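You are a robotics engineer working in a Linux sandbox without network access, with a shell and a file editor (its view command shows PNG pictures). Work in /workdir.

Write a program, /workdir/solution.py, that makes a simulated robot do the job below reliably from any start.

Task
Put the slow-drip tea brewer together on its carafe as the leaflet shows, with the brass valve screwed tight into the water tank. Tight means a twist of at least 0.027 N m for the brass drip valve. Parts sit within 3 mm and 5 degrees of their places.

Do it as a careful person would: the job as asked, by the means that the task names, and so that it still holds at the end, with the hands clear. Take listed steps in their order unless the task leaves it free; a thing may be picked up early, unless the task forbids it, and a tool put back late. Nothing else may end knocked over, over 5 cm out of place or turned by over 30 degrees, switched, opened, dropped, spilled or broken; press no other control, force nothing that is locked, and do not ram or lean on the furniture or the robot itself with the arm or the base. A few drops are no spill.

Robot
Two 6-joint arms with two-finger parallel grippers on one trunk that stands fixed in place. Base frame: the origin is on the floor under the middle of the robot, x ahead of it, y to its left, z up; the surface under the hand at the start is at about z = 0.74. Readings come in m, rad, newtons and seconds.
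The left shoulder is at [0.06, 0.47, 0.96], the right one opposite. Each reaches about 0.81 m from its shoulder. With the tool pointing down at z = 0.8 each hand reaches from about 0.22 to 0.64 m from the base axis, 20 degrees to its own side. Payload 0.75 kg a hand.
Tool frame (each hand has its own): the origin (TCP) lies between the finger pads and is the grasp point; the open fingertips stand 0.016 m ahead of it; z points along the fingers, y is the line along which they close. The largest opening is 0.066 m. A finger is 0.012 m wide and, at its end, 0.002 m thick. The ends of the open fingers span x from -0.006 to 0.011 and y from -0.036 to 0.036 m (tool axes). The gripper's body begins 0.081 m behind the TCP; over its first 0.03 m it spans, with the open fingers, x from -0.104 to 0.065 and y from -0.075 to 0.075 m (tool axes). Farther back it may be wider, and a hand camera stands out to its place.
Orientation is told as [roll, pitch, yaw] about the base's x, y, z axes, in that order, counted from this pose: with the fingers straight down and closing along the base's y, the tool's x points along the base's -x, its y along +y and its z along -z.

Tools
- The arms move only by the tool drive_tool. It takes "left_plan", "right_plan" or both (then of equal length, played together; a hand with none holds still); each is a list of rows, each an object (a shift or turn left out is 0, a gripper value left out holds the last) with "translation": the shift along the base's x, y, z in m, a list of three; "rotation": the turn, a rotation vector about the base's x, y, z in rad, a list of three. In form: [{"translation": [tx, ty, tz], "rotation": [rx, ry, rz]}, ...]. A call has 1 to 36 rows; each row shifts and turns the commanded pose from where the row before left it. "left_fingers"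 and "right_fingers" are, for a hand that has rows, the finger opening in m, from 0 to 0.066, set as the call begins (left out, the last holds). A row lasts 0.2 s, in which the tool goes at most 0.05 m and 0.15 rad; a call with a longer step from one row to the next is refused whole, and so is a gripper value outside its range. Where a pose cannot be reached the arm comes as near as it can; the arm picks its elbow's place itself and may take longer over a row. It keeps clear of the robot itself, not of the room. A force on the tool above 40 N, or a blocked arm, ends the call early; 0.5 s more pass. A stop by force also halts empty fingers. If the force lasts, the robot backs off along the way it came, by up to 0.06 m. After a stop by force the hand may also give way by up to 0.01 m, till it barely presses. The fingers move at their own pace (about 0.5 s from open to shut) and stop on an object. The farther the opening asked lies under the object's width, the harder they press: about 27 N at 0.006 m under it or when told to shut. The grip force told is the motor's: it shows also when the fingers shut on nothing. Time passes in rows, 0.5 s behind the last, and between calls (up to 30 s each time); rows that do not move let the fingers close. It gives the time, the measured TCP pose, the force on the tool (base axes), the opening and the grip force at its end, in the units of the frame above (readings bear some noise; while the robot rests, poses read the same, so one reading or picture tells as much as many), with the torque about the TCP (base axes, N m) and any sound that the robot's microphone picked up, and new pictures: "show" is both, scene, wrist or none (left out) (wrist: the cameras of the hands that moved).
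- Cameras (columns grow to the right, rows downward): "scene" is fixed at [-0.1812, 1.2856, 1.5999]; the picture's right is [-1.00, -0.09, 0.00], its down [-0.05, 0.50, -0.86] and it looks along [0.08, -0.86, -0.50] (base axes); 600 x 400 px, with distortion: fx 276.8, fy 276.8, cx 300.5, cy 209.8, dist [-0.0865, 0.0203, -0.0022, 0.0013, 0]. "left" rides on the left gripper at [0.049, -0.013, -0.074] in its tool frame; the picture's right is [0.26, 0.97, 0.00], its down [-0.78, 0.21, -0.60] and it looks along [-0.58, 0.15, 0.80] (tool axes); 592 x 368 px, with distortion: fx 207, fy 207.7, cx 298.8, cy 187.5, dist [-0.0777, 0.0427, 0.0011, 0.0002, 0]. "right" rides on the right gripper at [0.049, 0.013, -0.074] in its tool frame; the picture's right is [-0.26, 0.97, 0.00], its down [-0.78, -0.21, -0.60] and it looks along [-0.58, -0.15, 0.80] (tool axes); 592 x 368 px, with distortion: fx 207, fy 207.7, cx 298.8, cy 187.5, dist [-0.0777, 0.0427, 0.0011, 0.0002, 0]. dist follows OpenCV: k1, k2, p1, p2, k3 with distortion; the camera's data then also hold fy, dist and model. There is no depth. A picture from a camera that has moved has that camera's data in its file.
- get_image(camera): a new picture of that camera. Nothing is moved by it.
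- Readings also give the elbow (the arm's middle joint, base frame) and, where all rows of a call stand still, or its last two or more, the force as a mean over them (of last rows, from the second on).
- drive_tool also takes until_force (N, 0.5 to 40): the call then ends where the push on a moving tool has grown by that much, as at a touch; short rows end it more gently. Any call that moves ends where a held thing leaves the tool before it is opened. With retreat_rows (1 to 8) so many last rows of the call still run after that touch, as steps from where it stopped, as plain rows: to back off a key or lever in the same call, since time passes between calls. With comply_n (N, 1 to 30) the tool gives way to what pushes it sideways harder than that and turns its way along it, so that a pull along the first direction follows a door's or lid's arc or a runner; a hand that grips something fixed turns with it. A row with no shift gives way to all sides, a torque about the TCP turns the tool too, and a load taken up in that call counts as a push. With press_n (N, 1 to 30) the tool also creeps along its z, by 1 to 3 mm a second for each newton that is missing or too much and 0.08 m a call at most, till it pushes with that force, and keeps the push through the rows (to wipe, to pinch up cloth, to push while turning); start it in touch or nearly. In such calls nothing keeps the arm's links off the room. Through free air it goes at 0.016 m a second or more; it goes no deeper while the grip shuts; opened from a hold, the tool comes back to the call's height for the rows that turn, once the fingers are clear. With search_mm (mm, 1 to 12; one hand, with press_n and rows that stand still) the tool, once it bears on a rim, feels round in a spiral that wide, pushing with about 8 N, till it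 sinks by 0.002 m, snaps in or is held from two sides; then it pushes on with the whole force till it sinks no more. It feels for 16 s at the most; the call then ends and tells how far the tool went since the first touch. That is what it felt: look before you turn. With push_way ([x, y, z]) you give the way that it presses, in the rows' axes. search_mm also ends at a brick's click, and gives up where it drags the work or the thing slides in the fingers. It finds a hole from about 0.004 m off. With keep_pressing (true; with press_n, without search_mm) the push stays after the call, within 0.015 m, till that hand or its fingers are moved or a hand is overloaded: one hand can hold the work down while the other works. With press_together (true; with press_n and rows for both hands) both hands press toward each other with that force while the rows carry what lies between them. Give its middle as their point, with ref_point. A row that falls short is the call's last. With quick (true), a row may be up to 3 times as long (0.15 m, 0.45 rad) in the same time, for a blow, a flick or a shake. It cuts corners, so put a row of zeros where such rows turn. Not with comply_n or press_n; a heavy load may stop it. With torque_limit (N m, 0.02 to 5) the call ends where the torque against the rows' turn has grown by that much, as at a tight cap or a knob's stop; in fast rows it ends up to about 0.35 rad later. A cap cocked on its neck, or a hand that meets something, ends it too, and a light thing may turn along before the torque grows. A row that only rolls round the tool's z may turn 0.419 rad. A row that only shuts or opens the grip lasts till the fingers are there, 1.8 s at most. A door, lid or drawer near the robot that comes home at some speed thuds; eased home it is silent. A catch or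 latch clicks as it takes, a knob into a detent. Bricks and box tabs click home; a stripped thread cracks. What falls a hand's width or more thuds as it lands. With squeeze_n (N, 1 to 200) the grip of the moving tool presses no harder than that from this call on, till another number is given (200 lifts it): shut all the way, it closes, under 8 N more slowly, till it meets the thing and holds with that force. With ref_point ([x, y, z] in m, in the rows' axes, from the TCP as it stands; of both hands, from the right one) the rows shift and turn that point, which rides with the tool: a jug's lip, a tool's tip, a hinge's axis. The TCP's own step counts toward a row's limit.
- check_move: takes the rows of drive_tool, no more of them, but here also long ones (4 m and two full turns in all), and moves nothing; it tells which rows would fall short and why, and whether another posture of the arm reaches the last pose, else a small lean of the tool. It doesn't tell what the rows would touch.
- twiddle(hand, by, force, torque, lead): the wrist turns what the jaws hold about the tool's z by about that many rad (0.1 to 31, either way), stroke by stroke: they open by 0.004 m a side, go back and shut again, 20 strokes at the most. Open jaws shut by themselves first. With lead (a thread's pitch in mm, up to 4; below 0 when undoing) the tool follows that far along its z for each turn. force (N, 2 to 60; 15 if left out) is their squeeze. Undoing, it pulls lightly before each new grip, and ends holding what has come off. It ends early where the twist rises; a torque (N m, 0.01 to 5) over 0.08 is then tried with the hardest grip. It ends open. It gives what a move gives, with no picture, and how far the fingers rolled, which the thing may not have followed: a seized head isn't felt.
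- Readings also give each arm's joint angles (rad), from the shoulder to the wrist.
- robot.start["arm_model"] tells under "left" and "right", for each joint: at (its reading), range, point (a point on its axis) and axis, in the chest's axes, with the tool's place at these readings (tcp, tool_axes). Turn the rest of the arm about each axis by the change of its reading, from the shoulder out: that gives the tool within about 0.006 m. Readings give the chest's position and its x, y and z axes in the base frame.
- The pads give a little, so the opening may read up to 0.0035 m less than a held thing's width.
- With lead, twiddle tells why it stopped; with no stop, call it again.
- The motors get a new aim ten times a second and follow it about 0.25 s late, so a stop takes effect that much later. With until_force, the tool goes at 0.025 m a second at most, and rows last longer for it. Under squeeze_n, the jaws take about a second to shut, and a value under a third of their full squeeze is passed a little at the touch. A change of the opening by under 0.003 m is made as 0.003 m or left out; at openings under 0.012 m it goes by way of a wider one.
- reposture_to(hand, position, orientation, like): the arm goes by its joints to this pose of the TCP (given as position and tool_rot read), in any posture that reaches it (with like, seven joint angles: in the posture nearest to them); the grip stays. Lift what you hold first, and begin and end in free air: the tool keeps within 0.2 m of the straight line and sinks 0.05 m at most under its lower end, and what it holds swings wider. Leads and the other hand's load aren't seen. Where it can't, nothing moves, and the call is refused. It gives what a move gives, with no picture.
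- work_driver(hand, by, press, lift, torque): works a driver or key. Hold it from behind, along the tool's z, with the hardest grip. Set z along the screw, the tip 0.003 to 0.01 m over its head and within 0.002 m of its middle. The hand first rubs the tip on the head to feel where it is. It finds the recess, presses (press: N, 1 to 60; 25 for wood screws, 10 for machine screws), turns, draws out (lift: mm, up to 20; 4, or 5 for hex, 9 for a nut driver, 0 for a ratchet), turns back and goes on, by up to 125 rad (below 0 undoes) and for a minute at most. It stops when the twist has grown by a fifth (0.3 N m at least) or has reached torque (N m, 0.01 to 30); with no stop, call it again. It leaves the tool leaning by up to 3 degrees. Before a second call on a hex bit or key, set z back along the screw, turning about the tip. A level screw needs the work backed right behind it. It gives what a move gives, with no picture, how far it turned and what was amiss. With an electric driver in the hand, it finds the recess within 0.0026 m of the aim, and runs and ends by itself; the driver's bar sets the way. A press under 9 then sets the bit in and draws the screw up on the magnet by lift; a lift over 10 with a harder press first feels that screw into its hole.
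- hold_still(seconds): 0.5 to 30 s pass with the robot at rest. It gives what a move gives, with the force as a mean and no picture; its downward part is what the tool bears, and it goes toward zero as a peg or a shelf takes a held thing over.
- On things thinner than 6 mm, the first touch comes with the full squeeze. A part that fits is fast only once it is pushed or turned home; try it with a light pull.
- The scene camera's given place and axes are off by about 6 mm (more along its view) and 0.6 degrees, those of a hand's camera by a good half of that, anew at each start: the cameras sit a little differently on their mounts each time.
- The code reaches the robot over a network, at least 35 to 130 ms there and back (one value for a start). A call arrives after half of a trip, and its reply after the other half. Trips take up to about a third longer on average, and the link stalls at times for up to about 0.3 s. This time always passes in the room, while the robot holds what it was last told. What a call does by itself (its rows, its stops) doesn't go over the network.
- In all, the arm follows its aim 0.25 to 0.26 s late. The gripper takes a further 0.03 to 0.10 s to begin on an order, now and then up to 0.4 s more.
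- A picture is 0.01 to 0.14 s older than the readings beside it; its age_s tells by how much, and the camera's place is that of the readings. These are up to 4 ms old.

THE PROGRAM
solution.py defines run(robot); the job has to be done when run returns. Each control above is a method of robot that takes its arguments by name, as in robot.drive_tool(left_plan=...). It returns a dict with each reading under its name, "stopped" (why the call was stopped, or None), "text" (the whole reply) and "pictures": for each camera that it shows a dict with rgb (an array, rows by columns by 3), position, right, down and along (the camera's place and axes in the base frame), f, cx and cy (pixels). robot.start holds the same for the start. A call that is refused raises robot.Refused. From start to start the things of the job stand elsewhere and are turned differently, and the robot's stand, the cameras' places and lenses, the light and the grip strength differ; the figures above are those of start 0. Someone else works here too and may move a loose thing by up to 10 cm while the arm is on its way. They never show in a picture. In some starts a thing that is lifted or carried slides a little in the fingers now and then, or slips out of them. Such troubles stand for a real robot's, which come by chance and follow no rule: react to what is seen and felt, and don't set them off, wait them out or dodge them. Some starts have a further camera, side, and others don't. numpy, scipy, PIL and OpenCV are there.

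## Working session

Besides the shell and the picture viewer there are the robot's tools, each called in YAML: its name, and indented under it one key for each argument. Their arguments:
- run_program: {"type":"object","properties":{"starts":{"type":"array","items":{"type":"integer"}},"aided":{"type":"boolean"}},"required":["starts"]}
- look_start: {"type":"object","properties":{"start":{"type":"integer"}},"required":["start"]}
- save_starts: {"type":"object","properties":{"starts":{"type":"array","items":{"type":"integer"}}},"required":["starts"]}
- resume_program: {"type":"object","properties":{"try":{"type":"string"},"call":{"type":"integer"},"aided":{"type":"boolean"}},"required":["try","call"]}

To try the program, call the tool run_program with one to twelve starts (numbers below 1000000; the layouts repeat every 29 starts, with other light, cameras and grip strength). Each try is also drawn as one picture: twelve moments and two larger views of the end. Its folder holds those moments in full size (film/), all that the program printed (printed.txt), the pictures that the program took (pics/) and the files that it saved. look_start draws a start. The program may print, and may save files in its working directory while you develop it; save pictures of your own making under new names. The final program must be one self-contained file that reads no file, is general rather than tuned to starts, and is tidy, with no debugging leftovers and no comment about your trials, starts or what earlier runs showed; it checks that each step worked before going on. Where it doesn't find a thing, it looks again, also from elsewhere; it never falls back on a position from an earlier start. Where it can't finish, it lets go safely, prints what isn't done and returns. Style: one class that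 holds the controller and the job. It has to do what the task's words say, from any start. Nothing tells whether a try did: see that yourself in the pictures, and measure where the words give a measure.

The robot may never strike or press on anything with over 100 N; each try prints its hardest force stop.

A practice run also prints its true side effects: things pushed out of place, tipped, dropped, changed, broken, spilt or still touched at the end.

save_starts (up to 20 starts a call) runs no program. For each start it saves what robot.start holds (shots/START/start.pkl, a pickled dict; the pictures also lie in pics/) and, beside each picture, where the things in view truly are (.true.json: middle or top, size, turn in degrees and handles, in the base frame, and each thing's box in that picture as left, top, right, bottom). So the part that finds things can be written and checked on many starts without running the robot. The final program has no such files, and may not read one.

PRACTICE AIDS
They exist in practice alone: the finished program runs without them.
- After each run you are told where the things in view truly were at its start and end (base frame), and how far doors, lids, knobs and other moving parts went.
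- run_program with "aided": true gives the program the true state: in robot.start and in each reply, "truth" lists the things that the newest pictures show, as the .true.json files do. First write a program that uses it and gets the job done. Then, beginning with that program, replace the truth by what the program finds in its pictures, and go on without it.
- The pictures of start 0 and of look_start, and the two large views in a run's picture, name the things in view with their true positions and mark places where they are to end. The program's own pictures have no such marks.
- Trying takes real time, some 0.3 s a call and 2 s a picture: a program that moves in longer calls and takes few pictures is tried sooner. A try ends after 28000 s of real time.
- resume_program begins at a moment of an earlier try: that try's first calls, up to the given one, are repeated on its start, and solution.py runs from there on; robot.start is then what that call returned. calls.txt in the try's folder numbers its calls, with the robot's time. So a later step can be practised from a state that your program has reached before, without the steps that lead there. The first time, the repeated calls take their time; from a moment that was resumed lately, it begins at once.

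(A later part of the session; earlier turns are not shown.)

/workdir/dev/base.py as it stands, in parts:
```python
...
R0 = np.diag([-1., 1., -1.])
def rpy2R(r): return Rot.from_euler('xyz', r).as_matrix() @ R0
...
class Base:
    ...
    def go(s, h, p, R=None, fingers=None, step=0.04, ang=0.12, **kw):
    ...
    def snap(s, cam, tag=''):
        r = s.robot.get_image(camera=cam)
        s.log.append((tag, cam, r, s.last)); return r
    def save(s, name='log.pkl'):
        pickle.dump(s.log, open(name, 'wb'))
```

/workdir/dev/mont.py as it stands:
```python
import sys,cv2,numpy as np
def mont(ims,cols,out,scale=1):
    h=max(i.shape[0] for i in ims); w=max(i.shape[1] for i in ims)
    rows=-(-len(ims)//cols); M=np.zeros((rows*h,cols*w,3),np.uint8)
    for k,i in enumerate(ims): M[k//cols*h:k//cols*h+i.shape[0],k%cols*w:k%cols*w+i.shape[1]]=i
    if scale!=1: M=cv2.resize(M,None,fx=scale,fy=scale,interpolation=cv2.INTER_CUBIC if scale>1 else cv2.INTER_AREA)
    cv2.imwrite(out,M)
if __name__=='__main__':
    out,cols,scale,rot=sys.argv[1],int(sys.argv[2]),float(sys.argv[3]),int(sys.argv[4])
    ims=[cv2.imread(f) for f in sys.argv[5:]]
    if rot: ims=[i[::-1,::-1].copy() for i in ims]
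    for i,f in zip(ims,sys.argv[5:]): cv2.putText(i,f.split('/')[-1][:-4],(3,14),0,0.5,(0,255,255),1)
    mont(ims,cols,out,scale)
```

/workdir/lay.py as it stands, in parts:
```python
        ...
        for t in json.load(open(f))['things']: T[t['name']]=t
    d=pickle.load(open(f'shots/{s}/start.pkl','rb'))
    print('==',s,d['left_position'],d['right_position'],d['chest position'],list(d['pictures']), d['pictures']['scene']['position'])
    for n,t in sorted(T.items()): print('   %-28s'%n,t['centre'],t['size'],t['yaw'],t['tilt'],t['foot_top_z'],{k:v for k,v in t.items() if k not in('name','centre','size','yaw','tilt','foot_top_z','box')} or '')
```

```bash
cd /workdir; cat runs/005_start0/printed.txt | cut -c1-170 | head -40; python3 - <<'E'
import pickle
L=pickle.load(open('runs/005_start0/log.pkl','rb'))
for t,c,r,l in L[9:12]: print(t,c,l['text'],'\n')
E
```

```text
go right [ 0.3  -0.42  1.05] err [3.3 2.2 3.1] [0.69 0.12 0.23] F [9.5, 1.8, 3.8] gap 0.0659 None
go left [0.3817 0.2817 0.97  ] err [-2.1  0.7  7.4] [-0.46 -0.63  0.12] F [0.7, 0.5, 4.5] gap 0.0659 None
go left [0.555 0.169 0.97 ] err [-9.8  7.1 -3.1] [-0.24  0.61  1.8 ] F [-13.2, 8.3, -2.5] gap 0.0659 None
go left [0.555 0.169 0.88 ] err [-10.9   7.7 -20.9] [0.66 2.14 1.75] F [25.9, -15.3, -2.2] gap 0.0659 None
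go left [0.5208 0.1898 0.88  ] err [-11.9   7.5 -18.5] [0.66 2.14 1.63] F [18.5, -11.2, -1.9] gap 0.0659 None
go left [0.5294 0.1846 0.9   ] err [-12.3   7.4 -17.3] [0.13 2.52 1.07] F [14.1, -8.9, -4.4] gap 0.0659 None
go left [0.555 0.169 0.97 ] err [-9.6  6.1  1.5] [-0.67 -0.    1.28] F [-11.5, 8.1, -2.6] gap 0.0659 None
go right [ 0.3  -0.42  1.05] err [1.8 0.6 2.3] [ 0.69  0.29 -0.  ] F [7.1, 1.2, 1.8] gap 0.0659 None
go left [0.555 0.169 0.97 ] err [-10.5   6.6   0. ] [-0.33  0.46  1.28] F [-9.8, 6.2, -0.5] gap 0.0659 None
go left [0.411 0.217 0.97 ] err [-4.1  5.2 -6.3] [0.33 1.38 1.87] F [12.6, -7.8, 0.8] gap 0.0659 None
go left [0.411 0.217 0.816] err [-9.1  7.4  9. ] [-0.56 -0.1   1.98] F [2.0, -0.7, 5.0] gap 0.0659 None
go left [0.3786 0.2404 0.816 ] err [-12.2   8.6  -6.2] [0.53 1.45 1.47] F [10.8, -7.1, -5.7] gap 0.0659 None
go left [0.3867 0.2345 0.9   ] err [-12.2   7.7  -5.7] [-0.17  1.87  0.88] F [9.3, -7.2, -2.8] gap 0.0659 None
go left [0.411 0.217 0.97 ] err [-10.5   8.5   1.5] [-0.55  0.11  1.69] F [-10.0, 8.4, -2.8] gap 0.0659 None
go right [ 0.3  -0.42  1.05] err [1.  0.2 2.4] [ 0.69  0.29 -0.  ] F [4.0, 0.7, 0.9] gap 0.0659 None
go left [0.411 0.217 0.97 ] err [-10.    8.    2.5] [-0.49  0.2   1.69] F [-9.3, 8.1, -2.3] gap 0.0659 None
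go left [0.583 0.038 0.97 ] err [-76.3  81.4  -5.9] [-0.05  0.77  3.12] F [-10.3, 8.2, -1.6] gap 0.0659 None
go left [0.583 0.038 0.848] err [-79.9  80.4  -6.7] [0.09 0.95 3.18] F [10.7, -7.6, 1.2] gap 0.0659 None
go left [0.5522 0.0635 0.848 ] err [-83.8  81.7 -19.4] [0.99 1.92 3.18] F [15.3, -11.7, -4.3] gap 0.0659 None
go left [0.5599 0.0571 0.9   ] err [-83.4  80.8 -18.7] [-0.09  3.04  2.57] F [12.3, -9.6, -3.6] gap 0.0659 None
go left [0.583 0.038 0.97 ] err [-80.3  79.9  -2. ] [-0.45  0.35  3.06] F [-16.4, 12.7, -5.0] gap 0.0659 None
go right [ 0.3  -0.42  1.05] err [0.6 0.1 2.7] [ 0.8   0.29 -0.  ] F [3.5, 0.9, -1.2] gap 0.0659 None
go left [0.583 0.038 0.97 ] err [-80.5  79.7  -1.1] [-0.45  0.35  3.06] F [-16.4, 13.8, -4.8] gap 0.0659 None
go left [0.52  0.415 0.97 ] err [-78.1  77.7  -7.7] [-0.77  1.57  2.82] F [15.0, 0.8, 0.4] gap 0.0659 None
go left [0.52  0.415 0.836] err [-79.6  79.2   5.9] [-0.74 -0.51  2.8 ] F [1.5, -0.4, 4.6] gap 0.0659 None
go left [0.4803 0.4197 0.836 ] err [-82.3  77.   -6.1] [-0.9   1.41  2.82] F [11.4, 0.3, -5.2] gap 0.0659 None
go left [0.4902 0.4186 0.9   ] err [-81.2  77.8  -5.9] [-2.25  1.58  2.06] F [11.8, 1.2, -2.9] gap 0.0659 None
go left [0.52  0.415 0.97 ] err [-82.7  79.2   1. ] [-0.62 -0.46  2.8 ] F [-11.5, -0.1, -3.0] gap 0.0659 None
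go left [0.3  0.42 1.05] err [-76.1  79.3   2.3] [-0.51 -0.13  2.92] F [8.3, 0.7, 3.5] gap 0.0659 None
go right [ 0.3  -0.42  0.97] err [-0.5 -0.3 12.1] [ 0.92 -0.69  0.01] F [1.8, -0.7, 6.2] gap 0.0659 None
go right [ 0.292 -0.128  0.97 ] err [-0.3 -5.3  2.8] [ 0.52  0.76 -0.56] F [-7.4, -10.2, -4.7] gap 0.0659 None
go right [ 0.292 -0.128  0.81 ] err [ 0.7 -0.2  8.8] [ 0.88  0.37 -0.21] F [2.4, 3.6, 5.3] gap 0.0659 None
go right [ 0.2695 -0.1611  0.81  ] err [-2.1 -2.9 -3.2] [-0.54  1.34 -0.22] F [7.7, 9.5, -4.6] gap 0.0659 None
go right [ 0.2752 -0.1528  0.9   ] err [-1.7 -0.6 -2.2] [-0.5   1.31  0.79] F [7.4, 9.8, -2.4] gap 0.0659 None
go right [ 0.292 -0.128  0.97 ] err [-1.9 -3.4  3.1] [0.91 0.84 0.02] F [-7.2, -11.9, -3.1] gap 0.0659 None
go left [0.3  0.42 1.05] err [-79.2  78.8   1.7] [-0.46  0.1   2.92] F [6.1, 0.2, 1.4] gap 0.0659 None
go right [ 0.292 -0.128  0.97 ] err [-1.6 -3.   3.8] [0.58 1.06 0.01] F [-7.3, -10.9, -4.0] gap 0.0659 None
go right [ 0.343 -0.025  0.97 ] err [ 0.2 -4.2  1.7] [ 0.25  1.13 -0.02] F [-10.3, -18.0, -5.4] gap 0.0659 None
go right [ 0.343 -0.025  0.86 ] err [ 1.  -2.3  8. ] [ 0.68  0.85 -0.36] F [2.5, 2.6, 4.5] gap 0.0659 None
go right [ 0.3215 -0.0588  0.86  ] err [ -1.3  -3.4 -11.4] [-1.07  1.84 -0.27] F [10.1, 14.6, -2.7] gap 0.0659 None
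steel flower basket left time: 35.0
left_position: [0.4404, 0.4942, 0.8419]
left_tool_rot: [-0.012, -0.01, -0.07]
left_ft_force: [1.5, -0.4, 4.6]
left_moment: [0.06, 0.25, -0.02]
left_finger_gap: 0.0659
left_grip_force: 0.0
left_joint angles: [-0.072, 0.298, 0.0, 1.948, 0.017, 0.888, -0.154]
left_elbow: [0.2051, 0.48, 1.229]
right_position: [0.3005, -0.4199, 1.0529]
right_tool_rot: [0.014, 0.005, 0.0]
right_ft_force: [3.2, 1.3, 0.4]
right_moment: [-0.02, -0.04, -0.05]
right_finger_gap: 0.0659
right_grip_force: 0.0
right_joint angles: [0.194, -0.374, 0.0, 1.972, 0.014, 1.545, 0.194]
right_elbow: [0.0069, -0.48, 1.2611]
left joints allow a turn about the tool's z of: [2.793, -3.142]
chest position: [-0.0001, 0.0001, 0.9599]
chest axes: [[1.0, 0.0, 0.0], [0.0, 1.0, 0.0], [0.0, 0.0, 1.0]] 

steel flower basket left time: 35.9
left_position: [0.398, 0.4967, 0.8299]
left_tool_rot: [-0.018, 0.023, -0.07]
left_ft_force: [11.4, 0.3, -5.2]
left_moment: [0.02, 0.31, -0.02]
left_finger_gap: 0.0659
left_grip_force: 0.1
left_joint angles: [-0.087, 0.236, 0.0, 2.101, 0.019, 0.829, -0.171]
left_elbow: [0.1881, 0.4809, 1.2382]
right_position: [0.3005, -0.4199, 1.0529]
right_tool_rot: [0.014, 0.005, 0.0]
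right_ft_force: [2.3, -0.2, -0.5]
right_moment: [0.01, -0.04, -0.02]
right_finger_gap: 0.0659
right_grip_force: 0.2
right_joint angles: [0.194, -0.374, 0.0, 1.972, 0.014, 1.545, 0.194]
right_elbow: [0.0069, -0.48, 1.2611]
left joints allow a turn about the tool's z of: [2.793, -3.142]
chest position: [-0.0001, 0.0001, 0.9599]
chest axes: [[1.0, 0.0, 0.0], [0.0, 1.0, 0.0], [0.0, 0.0, 1.0]] 

steel flower basket left time: 37.5
left_position: [0.409, 0.4964, 0.8941]
left_tool_rot: [-0.047, -0.476, -0.061]
left_ft_force: [11.8, 1.2, -2.9]
left_moment: [-0.05, 0.21, -0.09]
left_finger_gap: 0.0659
left_grip_force: 0.1
left_joint angles: [-0.159, -0.093, 0.0, 2.361, 0.351, 0.438, -0.518]
left_elbow: [0.0911, 0.475, 1.264]
right_position: [0.3004, -0.4198, 1.053]
right_tool_rot: [0.014, 0.004, 0.0]
right_ft_force: [2.4, 1.6, -1.1]
right_moment: [-0.02, -0.03, -0.02]
right_finger_gap: 0.0659
right_grip_force: 0.0
right_joint angles: [0.194, -0.374, 0.0, 1.972, 0.014, 1.545, 0.194]
right_elbow: [0.0069, -0.48, 1.2611]
left joints allow a turn about the tool's z of: [2.443, -3.491]
chest position: [-0.0001, 0.0001, 0.9599]
chest axes: [[1.0, 0.0, 0.0], [0.0, 1.0, 0.0], [0.0, 0.0, 1.0]] 
```

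```bash
cd /workdir; F=($(ls runs/005_start0/pics/*.png | grep -v 000_)); echo ${F[@]} | sed 's#runs/005_start0/pics/##g'; python3 dev/mont.py pics/a.png 3 1 1 ${F[@]:0:6} ${F[@]:12:6}
```

```text
006_left.png 008_left.png 010_left.png 017_left.png 020_left.png 022_left.png 029_left.png 031_left.png 033_left.png 041_left.png 043_left.png 045_left.png 052_right.png 055_right.png 057_right.png 064_right.png 066_right.png 069_right.png 076_left.png 078_left.png 081_left.png 088_left.png 090_left.png 092_left.png
```

View /workdir/pics/a.png

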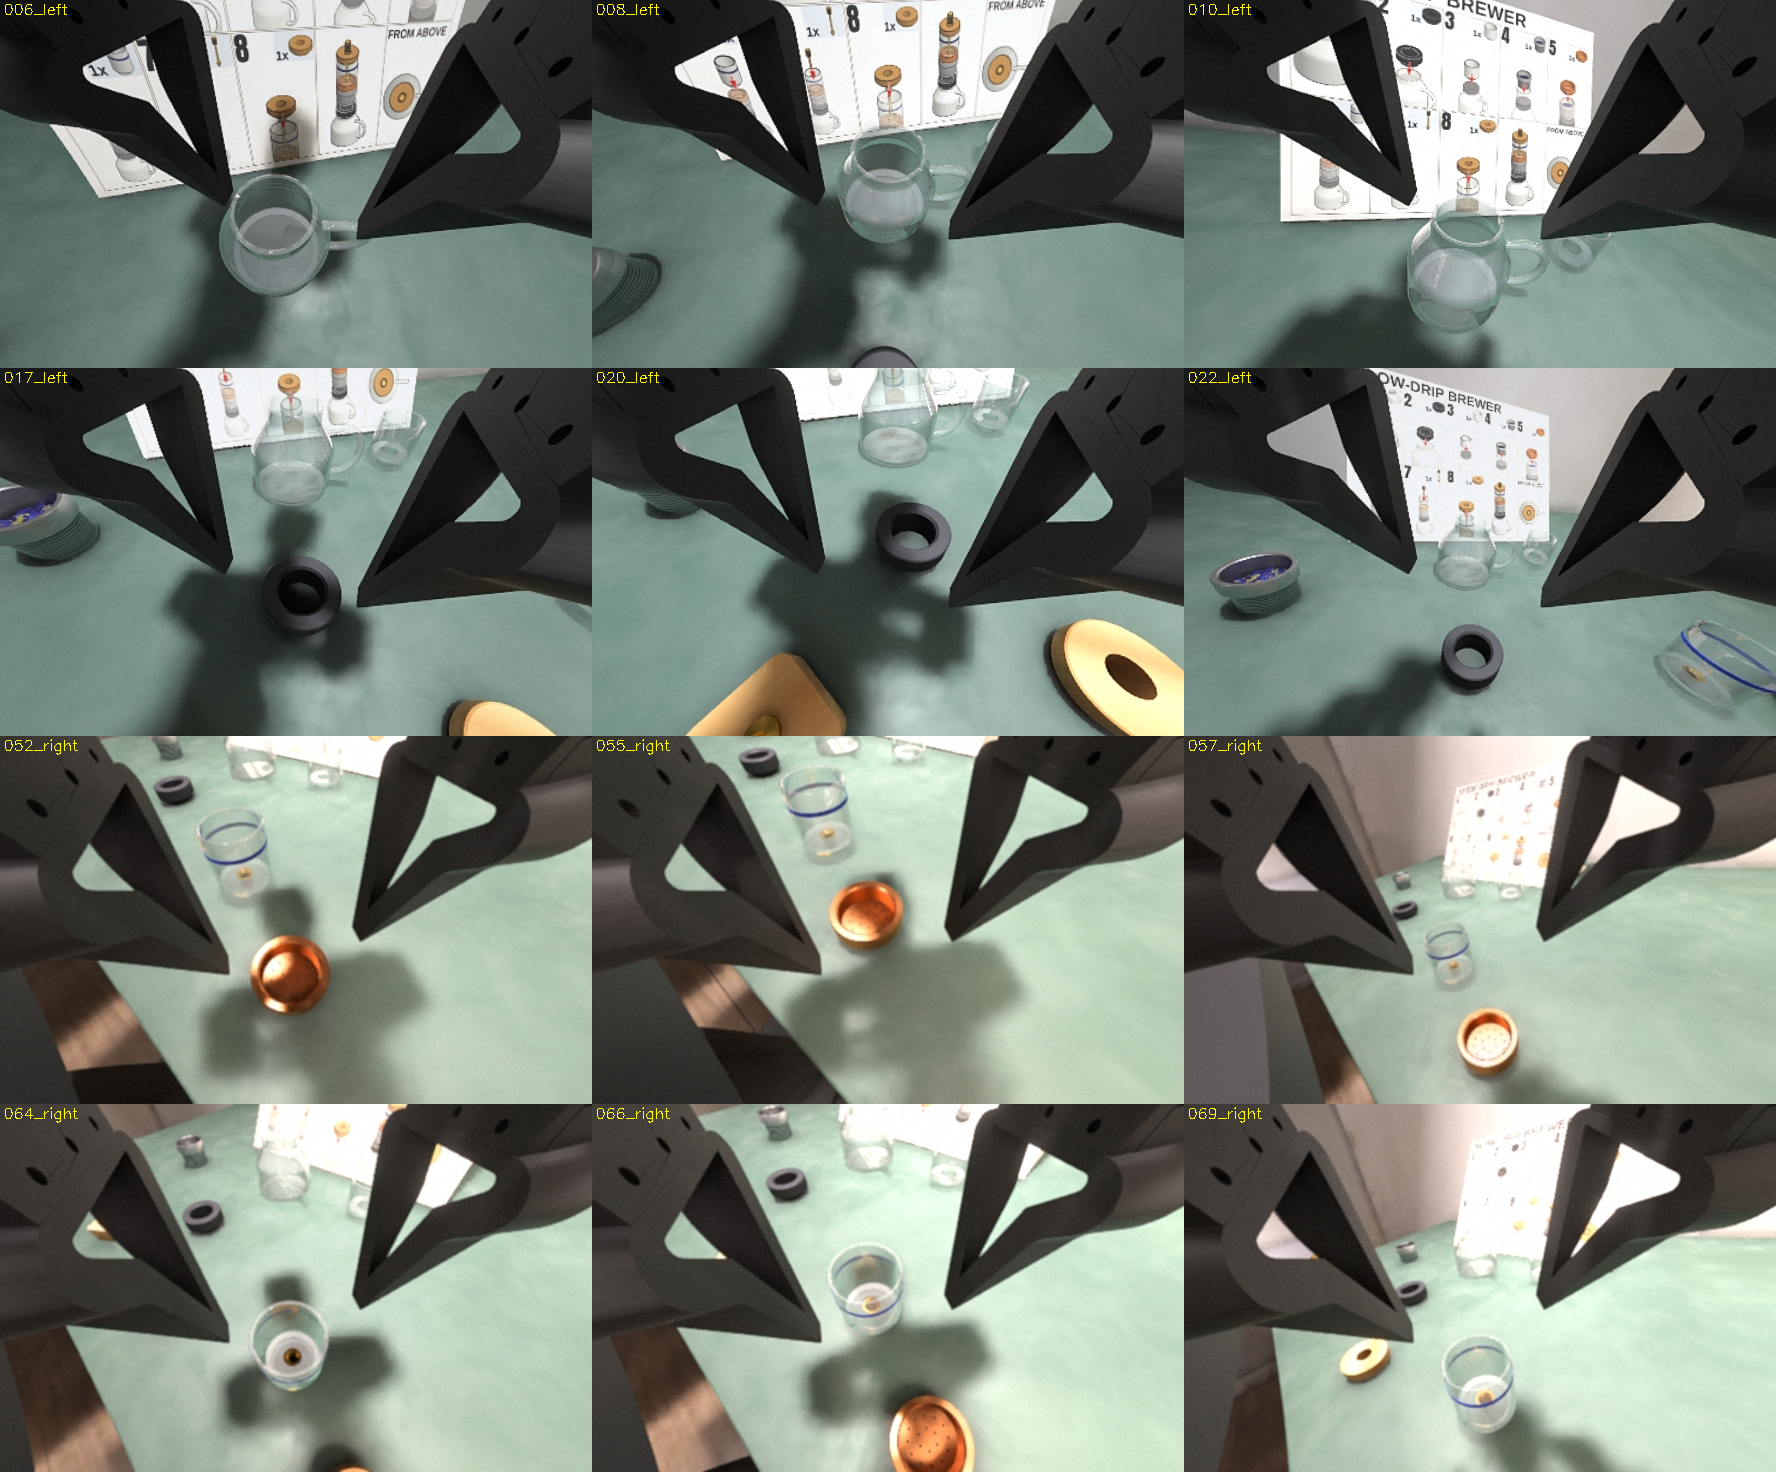

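```bash
cd /workdir; python3 - <<'E'
import sys; sys.path.insert(0,'dev')
from mont import mont
import pickle,cv2
ims=[]
for s in range(1,29):
    d=pickle.load(open(f'shots/{s}/start.pkl','rb'))
    c='left' if s%2 else 'right'
    i=d['pictures'][c]['rgb'][::-1,::-1,::-1].copy(); cv2.putText(i,f'{s}{c}',(3,24),0,0.9,(0,255,255),2); ims.append(i)
    if s<8: print(s,[(c,p['rgb'].shape,p['f'],p['cx'],p['cy'],p['dist']) for c,p in d['pictures'].items() if c in('left','right')])
mont(ims,4,'pics/a.png',0.7)
E
```

```text
1 [('right', (368, 592, 3), 207.0, 298.8, 187.5, array([-0.0777,  0.0427,  0.0011,  0.0002,  0.    ])), ('left', (368, 592, 3), 207.0, 298.8, 187.5, array([-0.0777,  0.0427,  0.0011,  0.0002,  0.    ]))]
2 [('right', (368, 592, 3), 207.0, 298.8, 187.5, array([-0.0777,  0.0427,  0.0011,  0.0002,  0.    ])), ('left', (368, 592, 3), 207.0, 298.8, 187.5, array([-0.0777,  0.0427,  0.0011,  0.0002,  0.    ]))]
3 [('right', (368, 592, 3), 207.0, 298.8, 187.5, array([-0.0777,  0.0427,  0.0011,  0.0002,  0.    ])), ('left', (368, 592, 3), 207.0, 298.8, 187.5, array([-0.0777,  0.0427,  0.0011,  0.0002,  0.    ]))]
4 [('right', (368, 592, 3), 207.0, 298.8, 187.5, array([-0.0777,  0.0427,  0.0011,  0.0002,  0.    ])), ('left', (368, 592, 3), 207.0, 298.8, 187.5, array([-0.0777,  0.0427,  0.0011,  0.0002,  0.    ]))]
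5 [('right', (368, 592, 3), 207.0, 298.8, 187.5, array([-0.0777,  0.0427,  0.0011,  0.0002,  0.    ])), ('left', (368, 592, 3), 207.0, 298.8, 187.5, array([-0.0777,  0.0427,  0.0011,  0.0002,  0.    ]))]
6 [('right', (368, 592, 3), 207.0, 298.8, 187.5, array([-0.0777,  0.0427,  0.0011,  0.0002,  0.    ])), ('left', (368, 592, 3), 207.0, 298.8, 187.5, array([-0.0777,  0.0427,  0.0011,  0.0002,  0.    ]))]
7 [('right', (368, 592, 3), 207.0, 298.8, 187.5, array([-0.0777,  0.0427,  0.0011,  0.0002,  0.    ])), ('left', (368, 592, 3), 207.0, 298.8, 187.5, array([-0.0777,  0.0427,  0.0011,  0.0002,  0.    ]))]
```

View /workdir/pics/a.png

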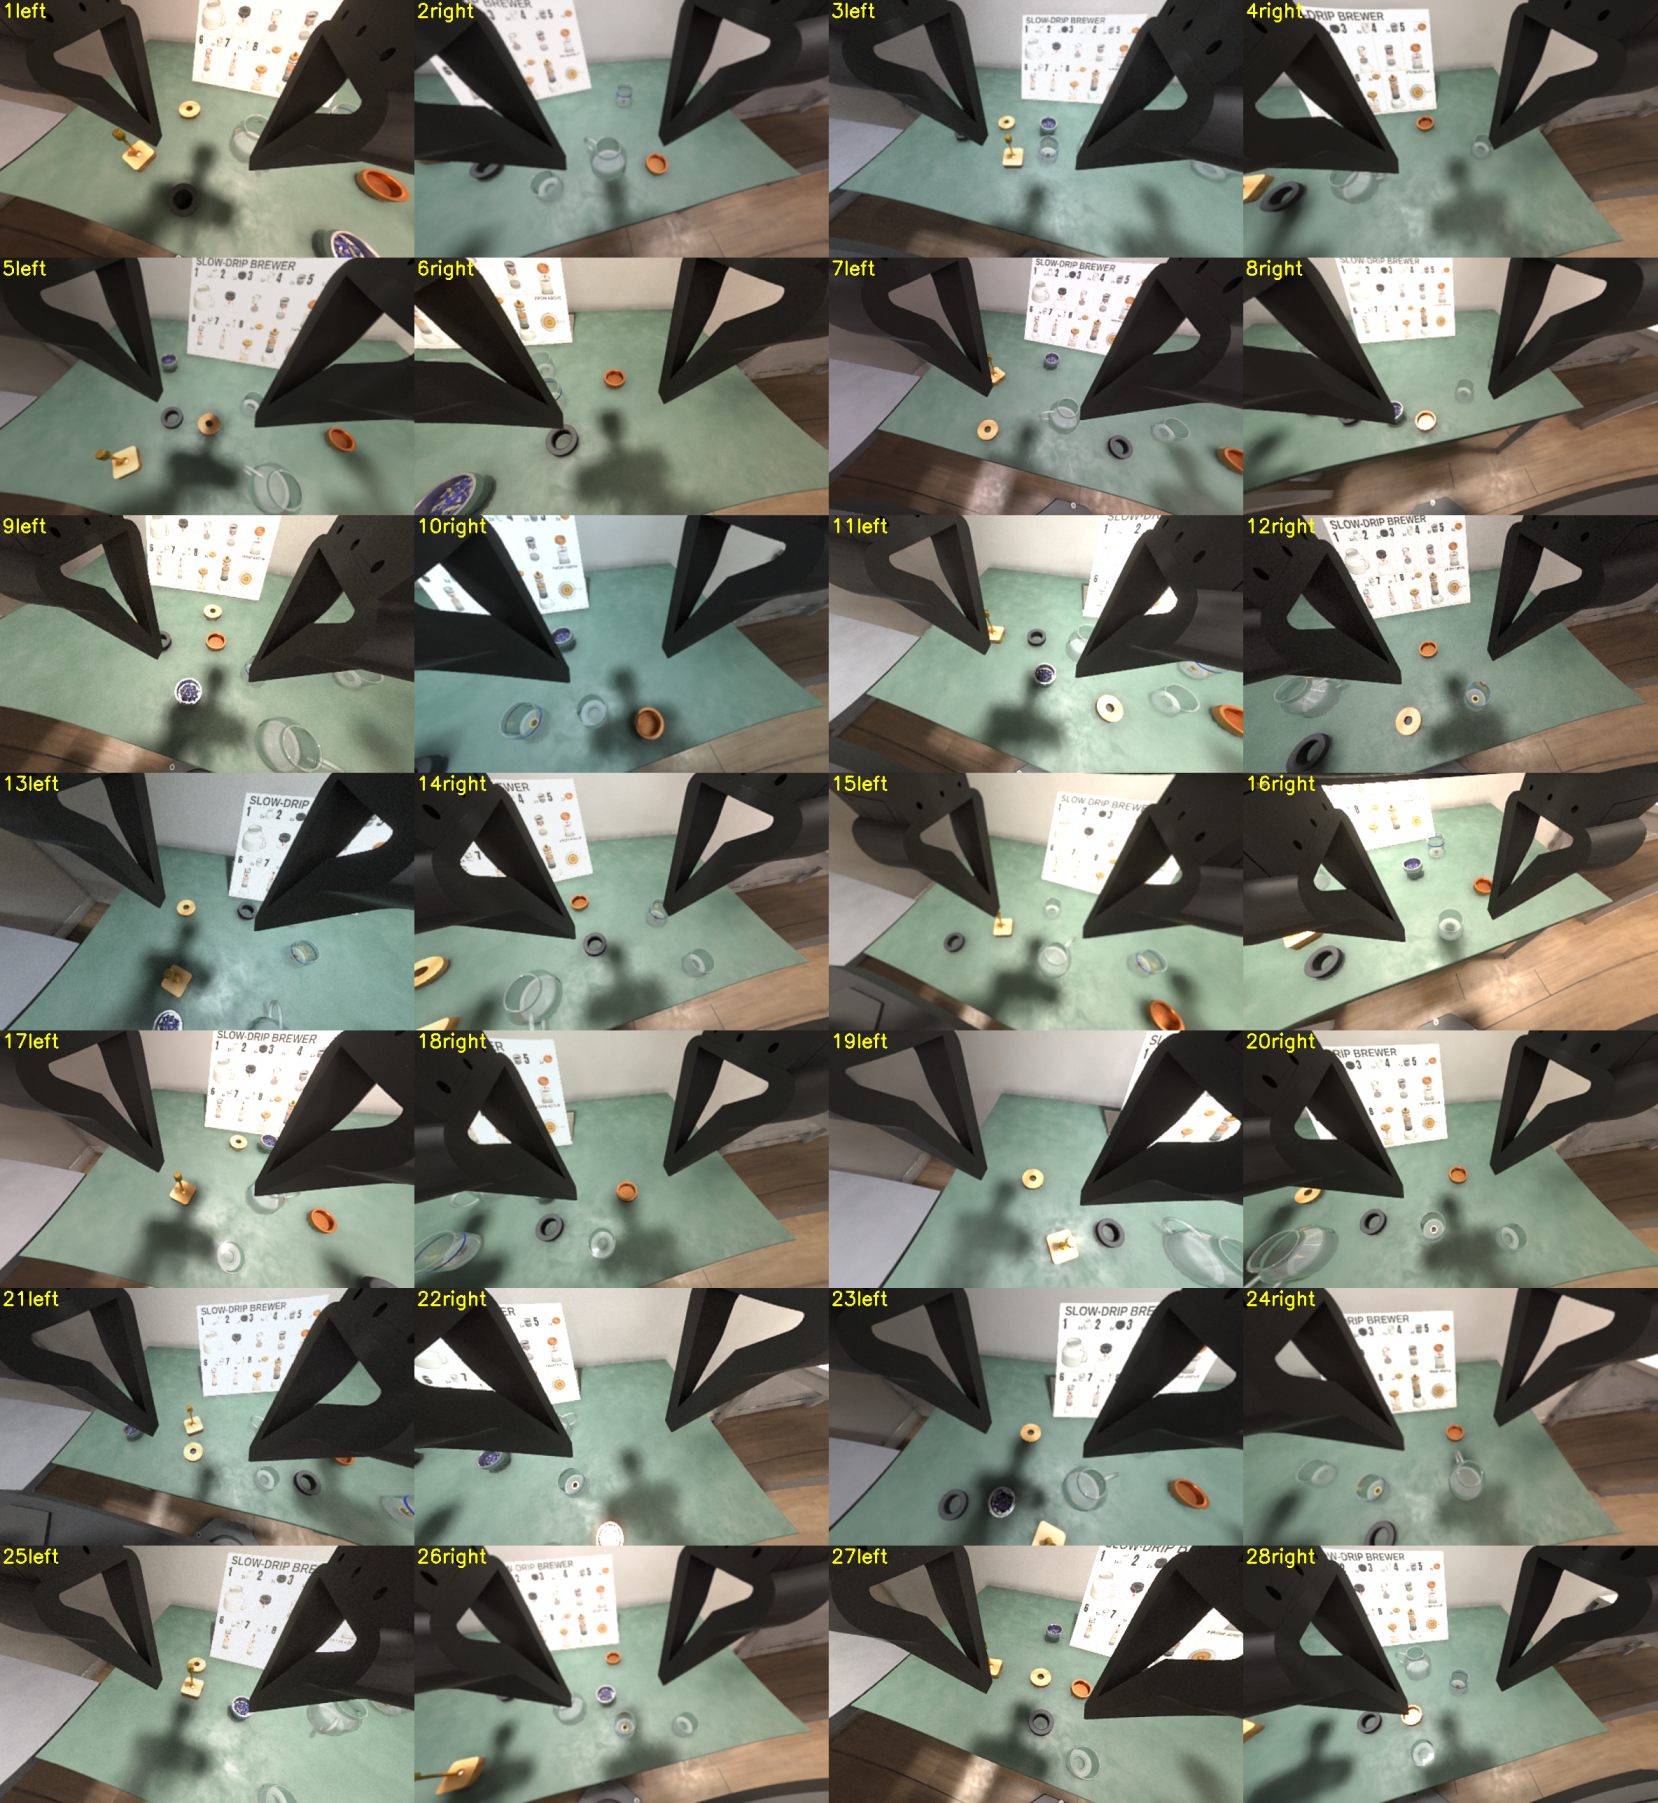

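```bash
cd /workdir; cat > dev/kin.py <<'E'
import numpy as np
from scipy.spatial.transform import Rotation as Rot
J=[0,1,3,4,5,6]
def rodr(a,t):
    K=np.array([[0,-a[2],a[1]],[a[2],0,-a[0]],[-a[1],a[0],0]]); return np.eye(3)+np.sin(t)*K+(1-np.cos(t))*K@K
class Kin:
    def __init__(s,m,chest=(0,0,0.96)):
        s.at=np.array(m['at'])[J]; s.pt=np.array(m['point'])[J]+chest; s.ax=np.array(m['axis'])[J]; s.ax/=np.linalg.norm(s.ax,axis=1)[:,None]
        s.p=np.array(m['tcp'])+chest; s.R=Rot.from_matrix(np.array(m['tool_axes']).T).as_matrix(); s.rng=np.array(m['range'])[J]
    def fk(s,q,full=False):
        R=np.eye(3); t=np.zeros(3); P=[];A=[]
        for a,p,d in zip(s.ax,s.pt,q-s.at):
            P.append(R@p+t); A.append(R@a)
            Q=rodr(a,d); t=t+R@(p-Q@p); R=R@Q
        if full: return R@s.p+t,R@s.R,np.array(P),np.array(A)
        return R@s.p+t,R@s.R
E
python3 - <<'E'
import sys; sys.path.insert(0,'/workdir/dev')
from kin import *; from base import *
d=pickle.load(open('/workdir/shots/0/start.pkl','rb'))
L=pickle.load(open('/workdir/runs/005_start0/log.pkl','rb'))
np.set_printoptions(suppress=True,precision=4,linewidth=150)
for t,c,r,l in L[::2]:
    K=Kin(d['arm_model'][c]); p,R=K.fk(np.array(l[c+'_joint angles'])[J])
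    P=r['pictures'][c]; Rr=rpy2R(l[c+'_tool_rot']); pr=np.array(l[c+'_position'])
    print(c,((p-pr)*1e3).round(1),np.degrees(Rot.from_matrix(R@Rr.T).as_rotvec()).round(2), Rr.T@(P['position']-pr), Rr.T@P['along'],P['age_s'])
print(L[0][2]['truth'][:2])
for c in('left','right'):
    K=Kin(d['arm_model'][c]); print(*K.fk(np.zeros(6),True),sep='\n')
for s in range(0,29,3):
    d=pickle.load(open(f'/workdir/shots/{s}/start.pkl','rb'))
    for c in ('left','right'):
        P=d['pictures'][c]; Rr=rpy2R(d[c+'_tool_rot']); pr=np.array(d[c+'_position'])
        print(s,c,Rr.T@(P['position']-pr), Rr.T@P['along'],Rr.T@P['right'],P['f'],P['cx'],P['cy'],d['arm_model'][c]['point'][1])
E
```

```text
left [ 0.3 -0.   0.2] [-0.01 -0.01  0.03] [ 0.0481 -0.0121 -0.073 ] [-0.5775  0.1535  0.8018] 0.139
left [ 0.1 -0.2 -0. ] [ 0.06 -0.04  0.06] [ 0.0489 -0.0122 -0.0728] [-0.5784  0.1545  0.801 ] 0.131
left [-0.3  0.2  0.2] [-0.01 -0.02 -0.03] [ 0.0493 -0.0119 -0.0732] [-0.5772  0.1535  0.802 ] 0.117
left [ 0.3  0.2 -0.3] [-0.01 -0.07  0.02] [ 0.049  -0.0116 -0.0721] [-0.5763  0.1538  0.8027] 0.121
left [ 0.3 -0.1  0.5] [-0.04 -0.1   0.02] [ 0.0493 -0.0119 -0.0729] [-0.5806  0.1542  0.7995] 0.116
left [ 0.4 -0.   0.2] [ 0.01 -0.12 -0.02] [ 0.0493 -0.0119 -0.0733] [-0.5779  0.1537  0.8016] 0.111
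right [-0.5 -0.4 -0. ] [-0.1  -0.    0.09] [ 0.0489  0.0133 -0.0735] [-0.5781 -0.1529  0.8016] 0.13
right [ 0.1 -0.1  0.6] [ 0.05 -0.06 -0.  ] [ 0.0488  0.0133 -0.0748] [-0.5797 -0.1523  0.8005] 0.115
right [ 0.2 -0.2  0.1] [-0.05  0.07 -0.06] [ 0.049   0.0134 -0.0742] [-0.5766 -0.1522  0.8027] 0.136
left [0.1 0.1 0.1] [-0.02  0.07  0.11] [ 0.0488 -0.0118 -0.0729] [-0.5769  0.1537  0.8022] 0.119
left [-0.1 -0.4 -0.2] [-0.01 -0.04  0.05] [ 0.0491 -0.0118 -0.0734] [-0.5783  0.1554  0.8009] 0.11
left [-0.3 -0.1 -0.1] [ 0.03  0.01 -0.13] [ 0.0494 -0.0118 -0.0733] [-0.578   0.1542  0.8014] 0.114
[{'name': 'glass carafe', 'centre': [0.555, 0.169, 0.784], 'size': [0.121, 0.088, 0.088], 'yaw': -106.0, 'tilt': 0, 'foot_top_z': [0.74, 0.828]}, {'name': 'black collar', 'centre': [0.411, 0.217, 0.753], 'size': [0.058, 0.057, 0.026], 'yaw': -151.0, 'tilt': 0, 'foot_top_z': [0.74, 0.766]}]
[0.1194 0.47   1.7597]
[[ 1.      0.001  -0.0009]
 [-0.001   1.     -0.0001]
 [ 0.0009  0.0001  1.    ]]
[[0.06   0.47   0.912 ]
 [0.06   0.47   0.96  ]
 [0.1195 0.47   1.26  ]
 [0.1195 0.47   1.46  ]
 [0.1196 0.47   1.56  ]
 [0.1196 0.4699 1.6647]]
[[ 0.      0.     -1.    ]
 [ 0.0001  1.      0.    ]
 [ 0.0001  1.      0.    ]
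 [ 0.0001  0.     -1.    ]
 [ 0.      1.      0.0001]
 [ 0.0001  0.0001 -1.    ]]
[ 0.1194 -0.47    1.7598]
[[ 1.     -0.0008 -0.0009]
 [ 0.0008  1.      0.    ]
 [ 0.0009 -0.      1.    ]]
[[ 0.06   -0.47    0.9119]
 [ 0.06   -0.47    0.96  ]
 [ 0.1195 -0.47    1.26  ]
 [ 0.1195 -0.47    1.4601]
 [ 0.1195 -0.4701  1.56  ]
 [ 0.1196 -0.47    1.6647]]
[[ 0.      0.      1.    ]
 [-0.0001  1.      0.    ]
 [-0.0001  1.     -0.    ]
 [-0.0001 -0.0001  1.    ]
 [ 0.      1.      0.    ]
 [-0.0001  0.      1.    ]]
0 left [ 0.0476 -0.0121 -0.0733] [-0.5762  0.1539  0.8026] [0.2582 0.9661 0.0002] 207.0 298.8 187.5 [0.06, 0.47, 0.0]
0 right [ 0.0491  0.0129 -0.0743] [-0.5775 -0.152   0.8022] [-0.2556  0.9668 -0.0007] 207.0 298.8 187.5 [0.06, -0.47, 0.0]
3 left [ 0.0476 -0.0129 -0.0735] [-0.5753  0.1544  0.8032] [ 0.2565  0.9667 -0.0021] 207.0 298.8 187.5 [0.06, 0.47, 0.0]
3 right [ 0.0487  0.0134 -0.0741] [-0.5754 -0.1521  0.8036] [-0.256   0.9667 -0.0003] 207.0 298.8 187.5 [0.06, -0.47, 0.0]
6 left [ 0.0485 -0.0139 -0.0736] [-0.578   0.1526  0.8017] [ 0.2547  0.967  -0.0005] 207.0 298.8 187.5 [0.06, 0.47, 0.0]
6 right [ 0.0483  0.0131 -0.0741] [-0.5785 -0.1522  0.8014] [-0.2564  0.9666 -0.0016] 207.0 298.8 187.5 [0.06, -0.47, 0.0]
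9 left [ 0.0481 -0.0126 -0.0733] [-0.5782  0.1542  0.8012] [ 0.2563  0.9666 -0.0009] 207.0 298.8 187.5 [0.06, 0.47, 0.0]
9 right [ 0.0487  0.0133 -0.0743] [-0.5778 -0.1522  0.8019] [-0.2555  0.9668 -0.0006] 207.0 298.8 187.5 [0.06, -0.47, 0.0]
12 left [ 0.0494 -0.0135 -0.0737] [-0.5769  0.1518  0.8025] [0.2547 0.9671 0.0002] 207.0 298.8 187.5 [0.06, 0.47, 0.0]
12 right [ 0.0482  0.0126 -0.0741] [-0.5762 -0.1521  0.803 ] [-0.2562  0.9666 -0.0007] 207.0 298.8 187.5 [0.06, -0.47, 0.0]
15 left [ 0.0475 -0.0132 -0.0715] [-0.5781  0.1532  0.8014] [ 0.2552  0.967  -0.0008] 207.0 298.8 187.5 [0.06, 0.47, 0.0]
15 right [ 0.0481  0.0129 -0.0742] [-0.5772 -0.1518  0.8024] [-0.2563  0.9666 -0.0014] 207.0 298.8 187.5 [0.06, -0.47, 0.0]
18 left [ 0.0481 -0.0126 -0.0732] [-0.5765  0.1535  0.8025] [ 0.2559  0.9667 -0.001 ] 207.0 298.8 187.5 [0.06, 0.47, 0.0]
18 right [ 0.049   0.0131 -0.0742] [-0.5768 -0.152   0.8026] [-0.2552  0.9668 -0.0004] 207.0 298.8 187.5 [0.06, -0.47, 0.0]
21 left [ 0.0496 -0.0126 -0.0733] [-0.5766  0.1536  0.8024] [ 0.2571  0.9664 -0.0001] 207.0 298.8 187.5 [0.06, 0.47, 0.0]
21 right [ 0.0488  0.0125 -0.0741] [-0.5779 -0.1523  0.8018] [-0.2554  0.9668 -0.0004] 207.0 298.8 187.5 [0.06, -0.47, 0.0]
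24 left [ 0.0496 -0.0127 -0.0732] [-0.5781  0.1533  0.8015] [ 0.256   0.9667 -0.0002] 207.0 298.8 187.5 [0.06, 0.47, 0.0]
24 right [ 0.0486  0.0122 -0.074 ] [-0.5776 -0.1523  0.802 ] [-0.2565  0.9665 -0.0012] 207.0 298.8 187.5 [0.06, -0.47, 0.0]
27 left [ 0.0488 -0.0134 -0.0736] [-0.5767  0.1519  0.8027] [0.255  0.9669 0.0001] 207.0 298.8 187.5 [0.06, 0.47, 0.0]
27 right [ 0.0483  0.013  -0.0743] [-0.5773 -0.154   0.8019] [-0.2582  0.966  -0.0004] 207.0 298.8 187.5 [0.06, -0.47, 0.0]
```

```bash
cd /workdir; cat >> dev/base.py <<'E'
UP,FORE,HAND,BEND=np.hypot(.3,.0595),.3,.1998,np.arctan2(.0595,.3)
SH={'left':np.array([.06,.47,.96]),'right':np.array([.06,-.47,.96])}
def Rz(a): return np.array([[np.cos(a),-np.sin(a),0],[np.sin(a),np.cos(a),0],[0,0,1]])
def Ry(a): return np.array([[np.cos(a),0,np.sin(a)],[0,1,0],[-np.sin(a),0,np.cos(a)]])
def ik(h,p,R):
    w=p-HAND*R[:,2]-SH[h]; r=np.hypot(w[0],w[1]); d=np.linalg.norm(w)
    if d>UP+FORE-0.003: return None
    a1=np.arctan2(w[1],w[0]); e=np.arccos((d*d-UP*UP-FORE*FORE)/(2*UP*FORE))
    a2=np.arctan2(r,w[2])-np.arctan2(FORE*np.sin(e),UP+FORE*np.cos(e))-BEND; a3=e+BEND
    M=(Rz(a1)@Ry(a2+a3)).T@R
    a5=np.arccos(np.clip(M[2,2],-1,1)); a4=np.arctan2(M[1,2],M[0,2]); a6=np.arctan2(M[2,1],-M[2,0])
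    if abs(a4)>np.pi/2: a5=-a5; a4-=np.pi*np.sign(a4); a6-=np.pi*np.sign(a6)
    s=-1 if h=='left' else 1
    return np.array([s*a1,a2,a3,s*a4,a5,s*a6])
def toolR(yaw,tilt=0,roll=0): return Rz(yaw)@Ry(-tilt)@R0@Rz(roll)
def radial(h,c): return np.arctan2(c[1]-SH[h][1],c[0]-SH[h][0])
E
cat > dev/e3.py <<'E'
def run(robot):
    b = Base(robot)
    T={t['name']:np.array(t['centre']) for t in robot.start['truth']}
    h='left'
    b.go('right',[0.25,-0.5,1.05],rpy2R([0,0,0]))
    cam=np.array([.049,-.013,-.074])
    for n,c in T.items():
        if n in('leaflet','bamboo valve holder'): continue
        yaw=radial(h,c); u=np.array([np.cos(yaw),np.sin(yaw),0])
        if n=='brass drip valve': yaw-=0.5; u=np.array([np.cos(yaw),np.sin(yaw),0])
        top=2*c[2]-0.74
        if n=='brass drip valve': top=0.855
        V=[(0.45,0.07,top+0.11),(0.75,0.12,top+0.06),(0.95,0.16 if n!='glass carafe' else 0.17,0.80 if n!='short glass chamber' else 0.87)]
        V=V+V[:1]
        for k,(tilt,d,z) in enumerate(V):
            R=toolR(yaw,tilt); cp=c*[1,1,0]-d*u+[0,0,z]; p=cp-R@cam
            if ik(h,p,R) is None: print('unreach',n,k); continue
            if k==0: b.go(h,b.cmd[h][0]*[1,1,0]+[0,0,0.95]); b.go(h,p*[1,1,0]+[0,0,0.95],R)
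            b.go(h,p,R); b.go(h,p,R)
            if k<3: b.snap(h,n)
    b.save()
E
cat dev/base.py dev/e3.py > solution.py
```

```text
(no output)
```

run_program:
  starts: [0]
  aided: true

```text
start 0: the program ran to its end; ended at 89 s after 98 calls; force stops 0; side effects: none; picture: runs/006_start0/film.png
truly, at the start (base frame, m): glass carafe middle [0.555, 0.169, 0.784], turned -106.0 degrees; black collar middle [0.411, 0.217, 0.753], turned -151.0 degrees; short glass chamber middle [0.583, 0.038, 0.769], turned 36.0 degrees; steel flower basket middle [0.52, 0.415, 0.763], turned -77.0 degrees; copper shower plate middle [0.292, -0.128, 0.75], turned -135.0 degrees; blue-striped water tank middle [0.343, -0.025, 0.775], turned 90.0 degrees; bamboo lid middle [0.289, 0.131, 0.749], turned -120.0 degrees; brass drip valve middle [0.314, 0.324, 0.803], turned -59.0 degrees; bamboo valve holder middle [0.314, 0.324, 0.751], turned -59.0 degrees
truly, at the end (base frame, m): glass carafe middle [0.555, 0.169, 0.784], turned -106.0 degrees; black collar middle [0.411, 0.217, 0.753], turned -151.0 degrees; steel flower basket middle [0.52, 0.415, 0.763], turned -77.0 degrees; copper shower plate middle [0.292, -0.128, 0.75], turned -135.0 degrees; blue-striped water tank middle [0.343, -0.029, 0.775], turned 89.0 degrees; bamboo lid middle [0.289, 0.131, 0.749], turned -120.0 degrees; brass drip valve middle [0.314, 0.324, 0.803], turned -59.0 degrees; bamboo valve holder middle [0.314, 0.324, 0.751], turned -59.0 degrees
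[17.2  22.51 11.28] F [8.3, -7.4, -5.7] gap 0.0659 None
go left [ 0.3574 -0.024   0.8747] err [ 70.5 132.4  26.5] [19.22 15.26 15.22] F [-12.0, 12.0, -1.4] gap 0.0659 None
go left [ 0.3574 -0.024   0.8747] err [ 71.2 131.9  27.1] [19.38 15.24 15.24] F [-12.4, 13.1, -2.4] gap 0.0659 None
go left [ 0.3574 -0.024   0.95  ] err [ 70.1 132.2   3.6] [21.29 16.71 15.2 ] F [0.5, -1.4, -6.6] gap 0.0659 None
go left [0.3033 0.133  0.95  ] err [ 73.4 128.8  19.7] [19.44 17.65 14.84] F [11.5, -8.3, 0.9] gap 0.0659 None
go left [0.3033 0.133  0.8227] err [ 71.7 130.6  35.7] [18.22 16.34 14.91] F [0.9, -1.6, 5.7] gap 0.0659 None
go left [0.3033 0.133  0.8227] err [ 71.6 130.6  34.5] [18.14 16.27 14.91] F [0.9, -0.2, 4.7] gap 0.0659 None
go left [0.2809 0.1662 0.7973] err [ 68.4 131.1  22.9] [16.81 21.38 12.79] F [9.8, -5.6, -5.9] gap 0.0659 None
go left [0.2809 0.1662 0.7973] err [ 68.4 131.7  23. ] [16.21 21.33 13.14] F [10.6, -4.9, -5.8] gap 0.0659 None
go left [0.2599 0.1974 0.7968] err [ 69.1 130.2  24.6] [15.19 23.24 10.66] F [9.6, -3.5, -6.3] gap 0.0659 None
go left [0.2599 0.1974 0.7968] err [ 69.  131.   24.8] [14.71 23.42 11.32] F [10.0, -4.3, -6.4] gap 0.0659 None
go left [0.3033 0.133  0.8227] err [ 68.9 133.6  31.1] [17.79 16.49 15.41] F [-8.7, 5.8, 1.5] gap 0.0659 None
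go left [0.3033 0.133  0.8227] err [ 69.4 133.3  31.2] [18.09 16.58 15.32] F [-9.1, 7.3, 0.5] gap 0.0659 None
go left [0.3033 0.133  0.95  ] err [ 71.4 131.7  15.9] [19.47 18.22 15.04] F [0.7, -0.9, -6.8] gap 0.0659 None
go left [0.3284 0.3254 0.95  ] err [ 73.2 130.   22.5] [18.95 17.31 14.74] F [6.4, 0.0, -3.3] gap 0.0659 None
go left [0.3284 0.3254 0.9197] err [ 72.6 131.3  35.6] [18.58 15.95 15.07] F [1.9, 0.2, 5.4] gap 0.0659 None
go left [0.3284 0.3254 0.9197] err [ 73.  131.1  34.3] [18.64 15.7  15.12] F [2.2, 0.1, 4.7] gap 0.0659 None
go left [0.3075 0.3595 0.8943] err [ 71.9 130.5  24.7] [16.87 20.92 12.63] F [12.0, 3.5, -1.9] gap 0.0659 None
go left [0.3075 0.3595 0.8943] err [ 72.  130.6  24.6] [16.51 20.81 12.78] F [12.2, 2.8, -0.8] gap 0.0659 None
go left [0.2879 0.3916 0.7968] err [ 71.8 129.3  34.9] [15.37 21.23 11.07] F [2.4, 1.6, 5.4] gap 0.0659 None
go left [0.2879 0.3916 0.7968] err [ 71.4 129.4  33.6] [15.18 21.26 11.27] F [1.0, 0.7, 6.0] gap 0.0659 None
go left [0.3284 0.3254 0.9197] err [ 69.1 131.9  25.1] [18.26 16.88 14.96] F [-4.0, 0.3, -4.1] gap 0.0659 None
go left [0.3284 0.3254 0.9197] err [ 69.8 131.5  26.4] [18.87 16.77 14.95] F [-4.2, 0.8, -6.4] gap 0.0659 None
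```

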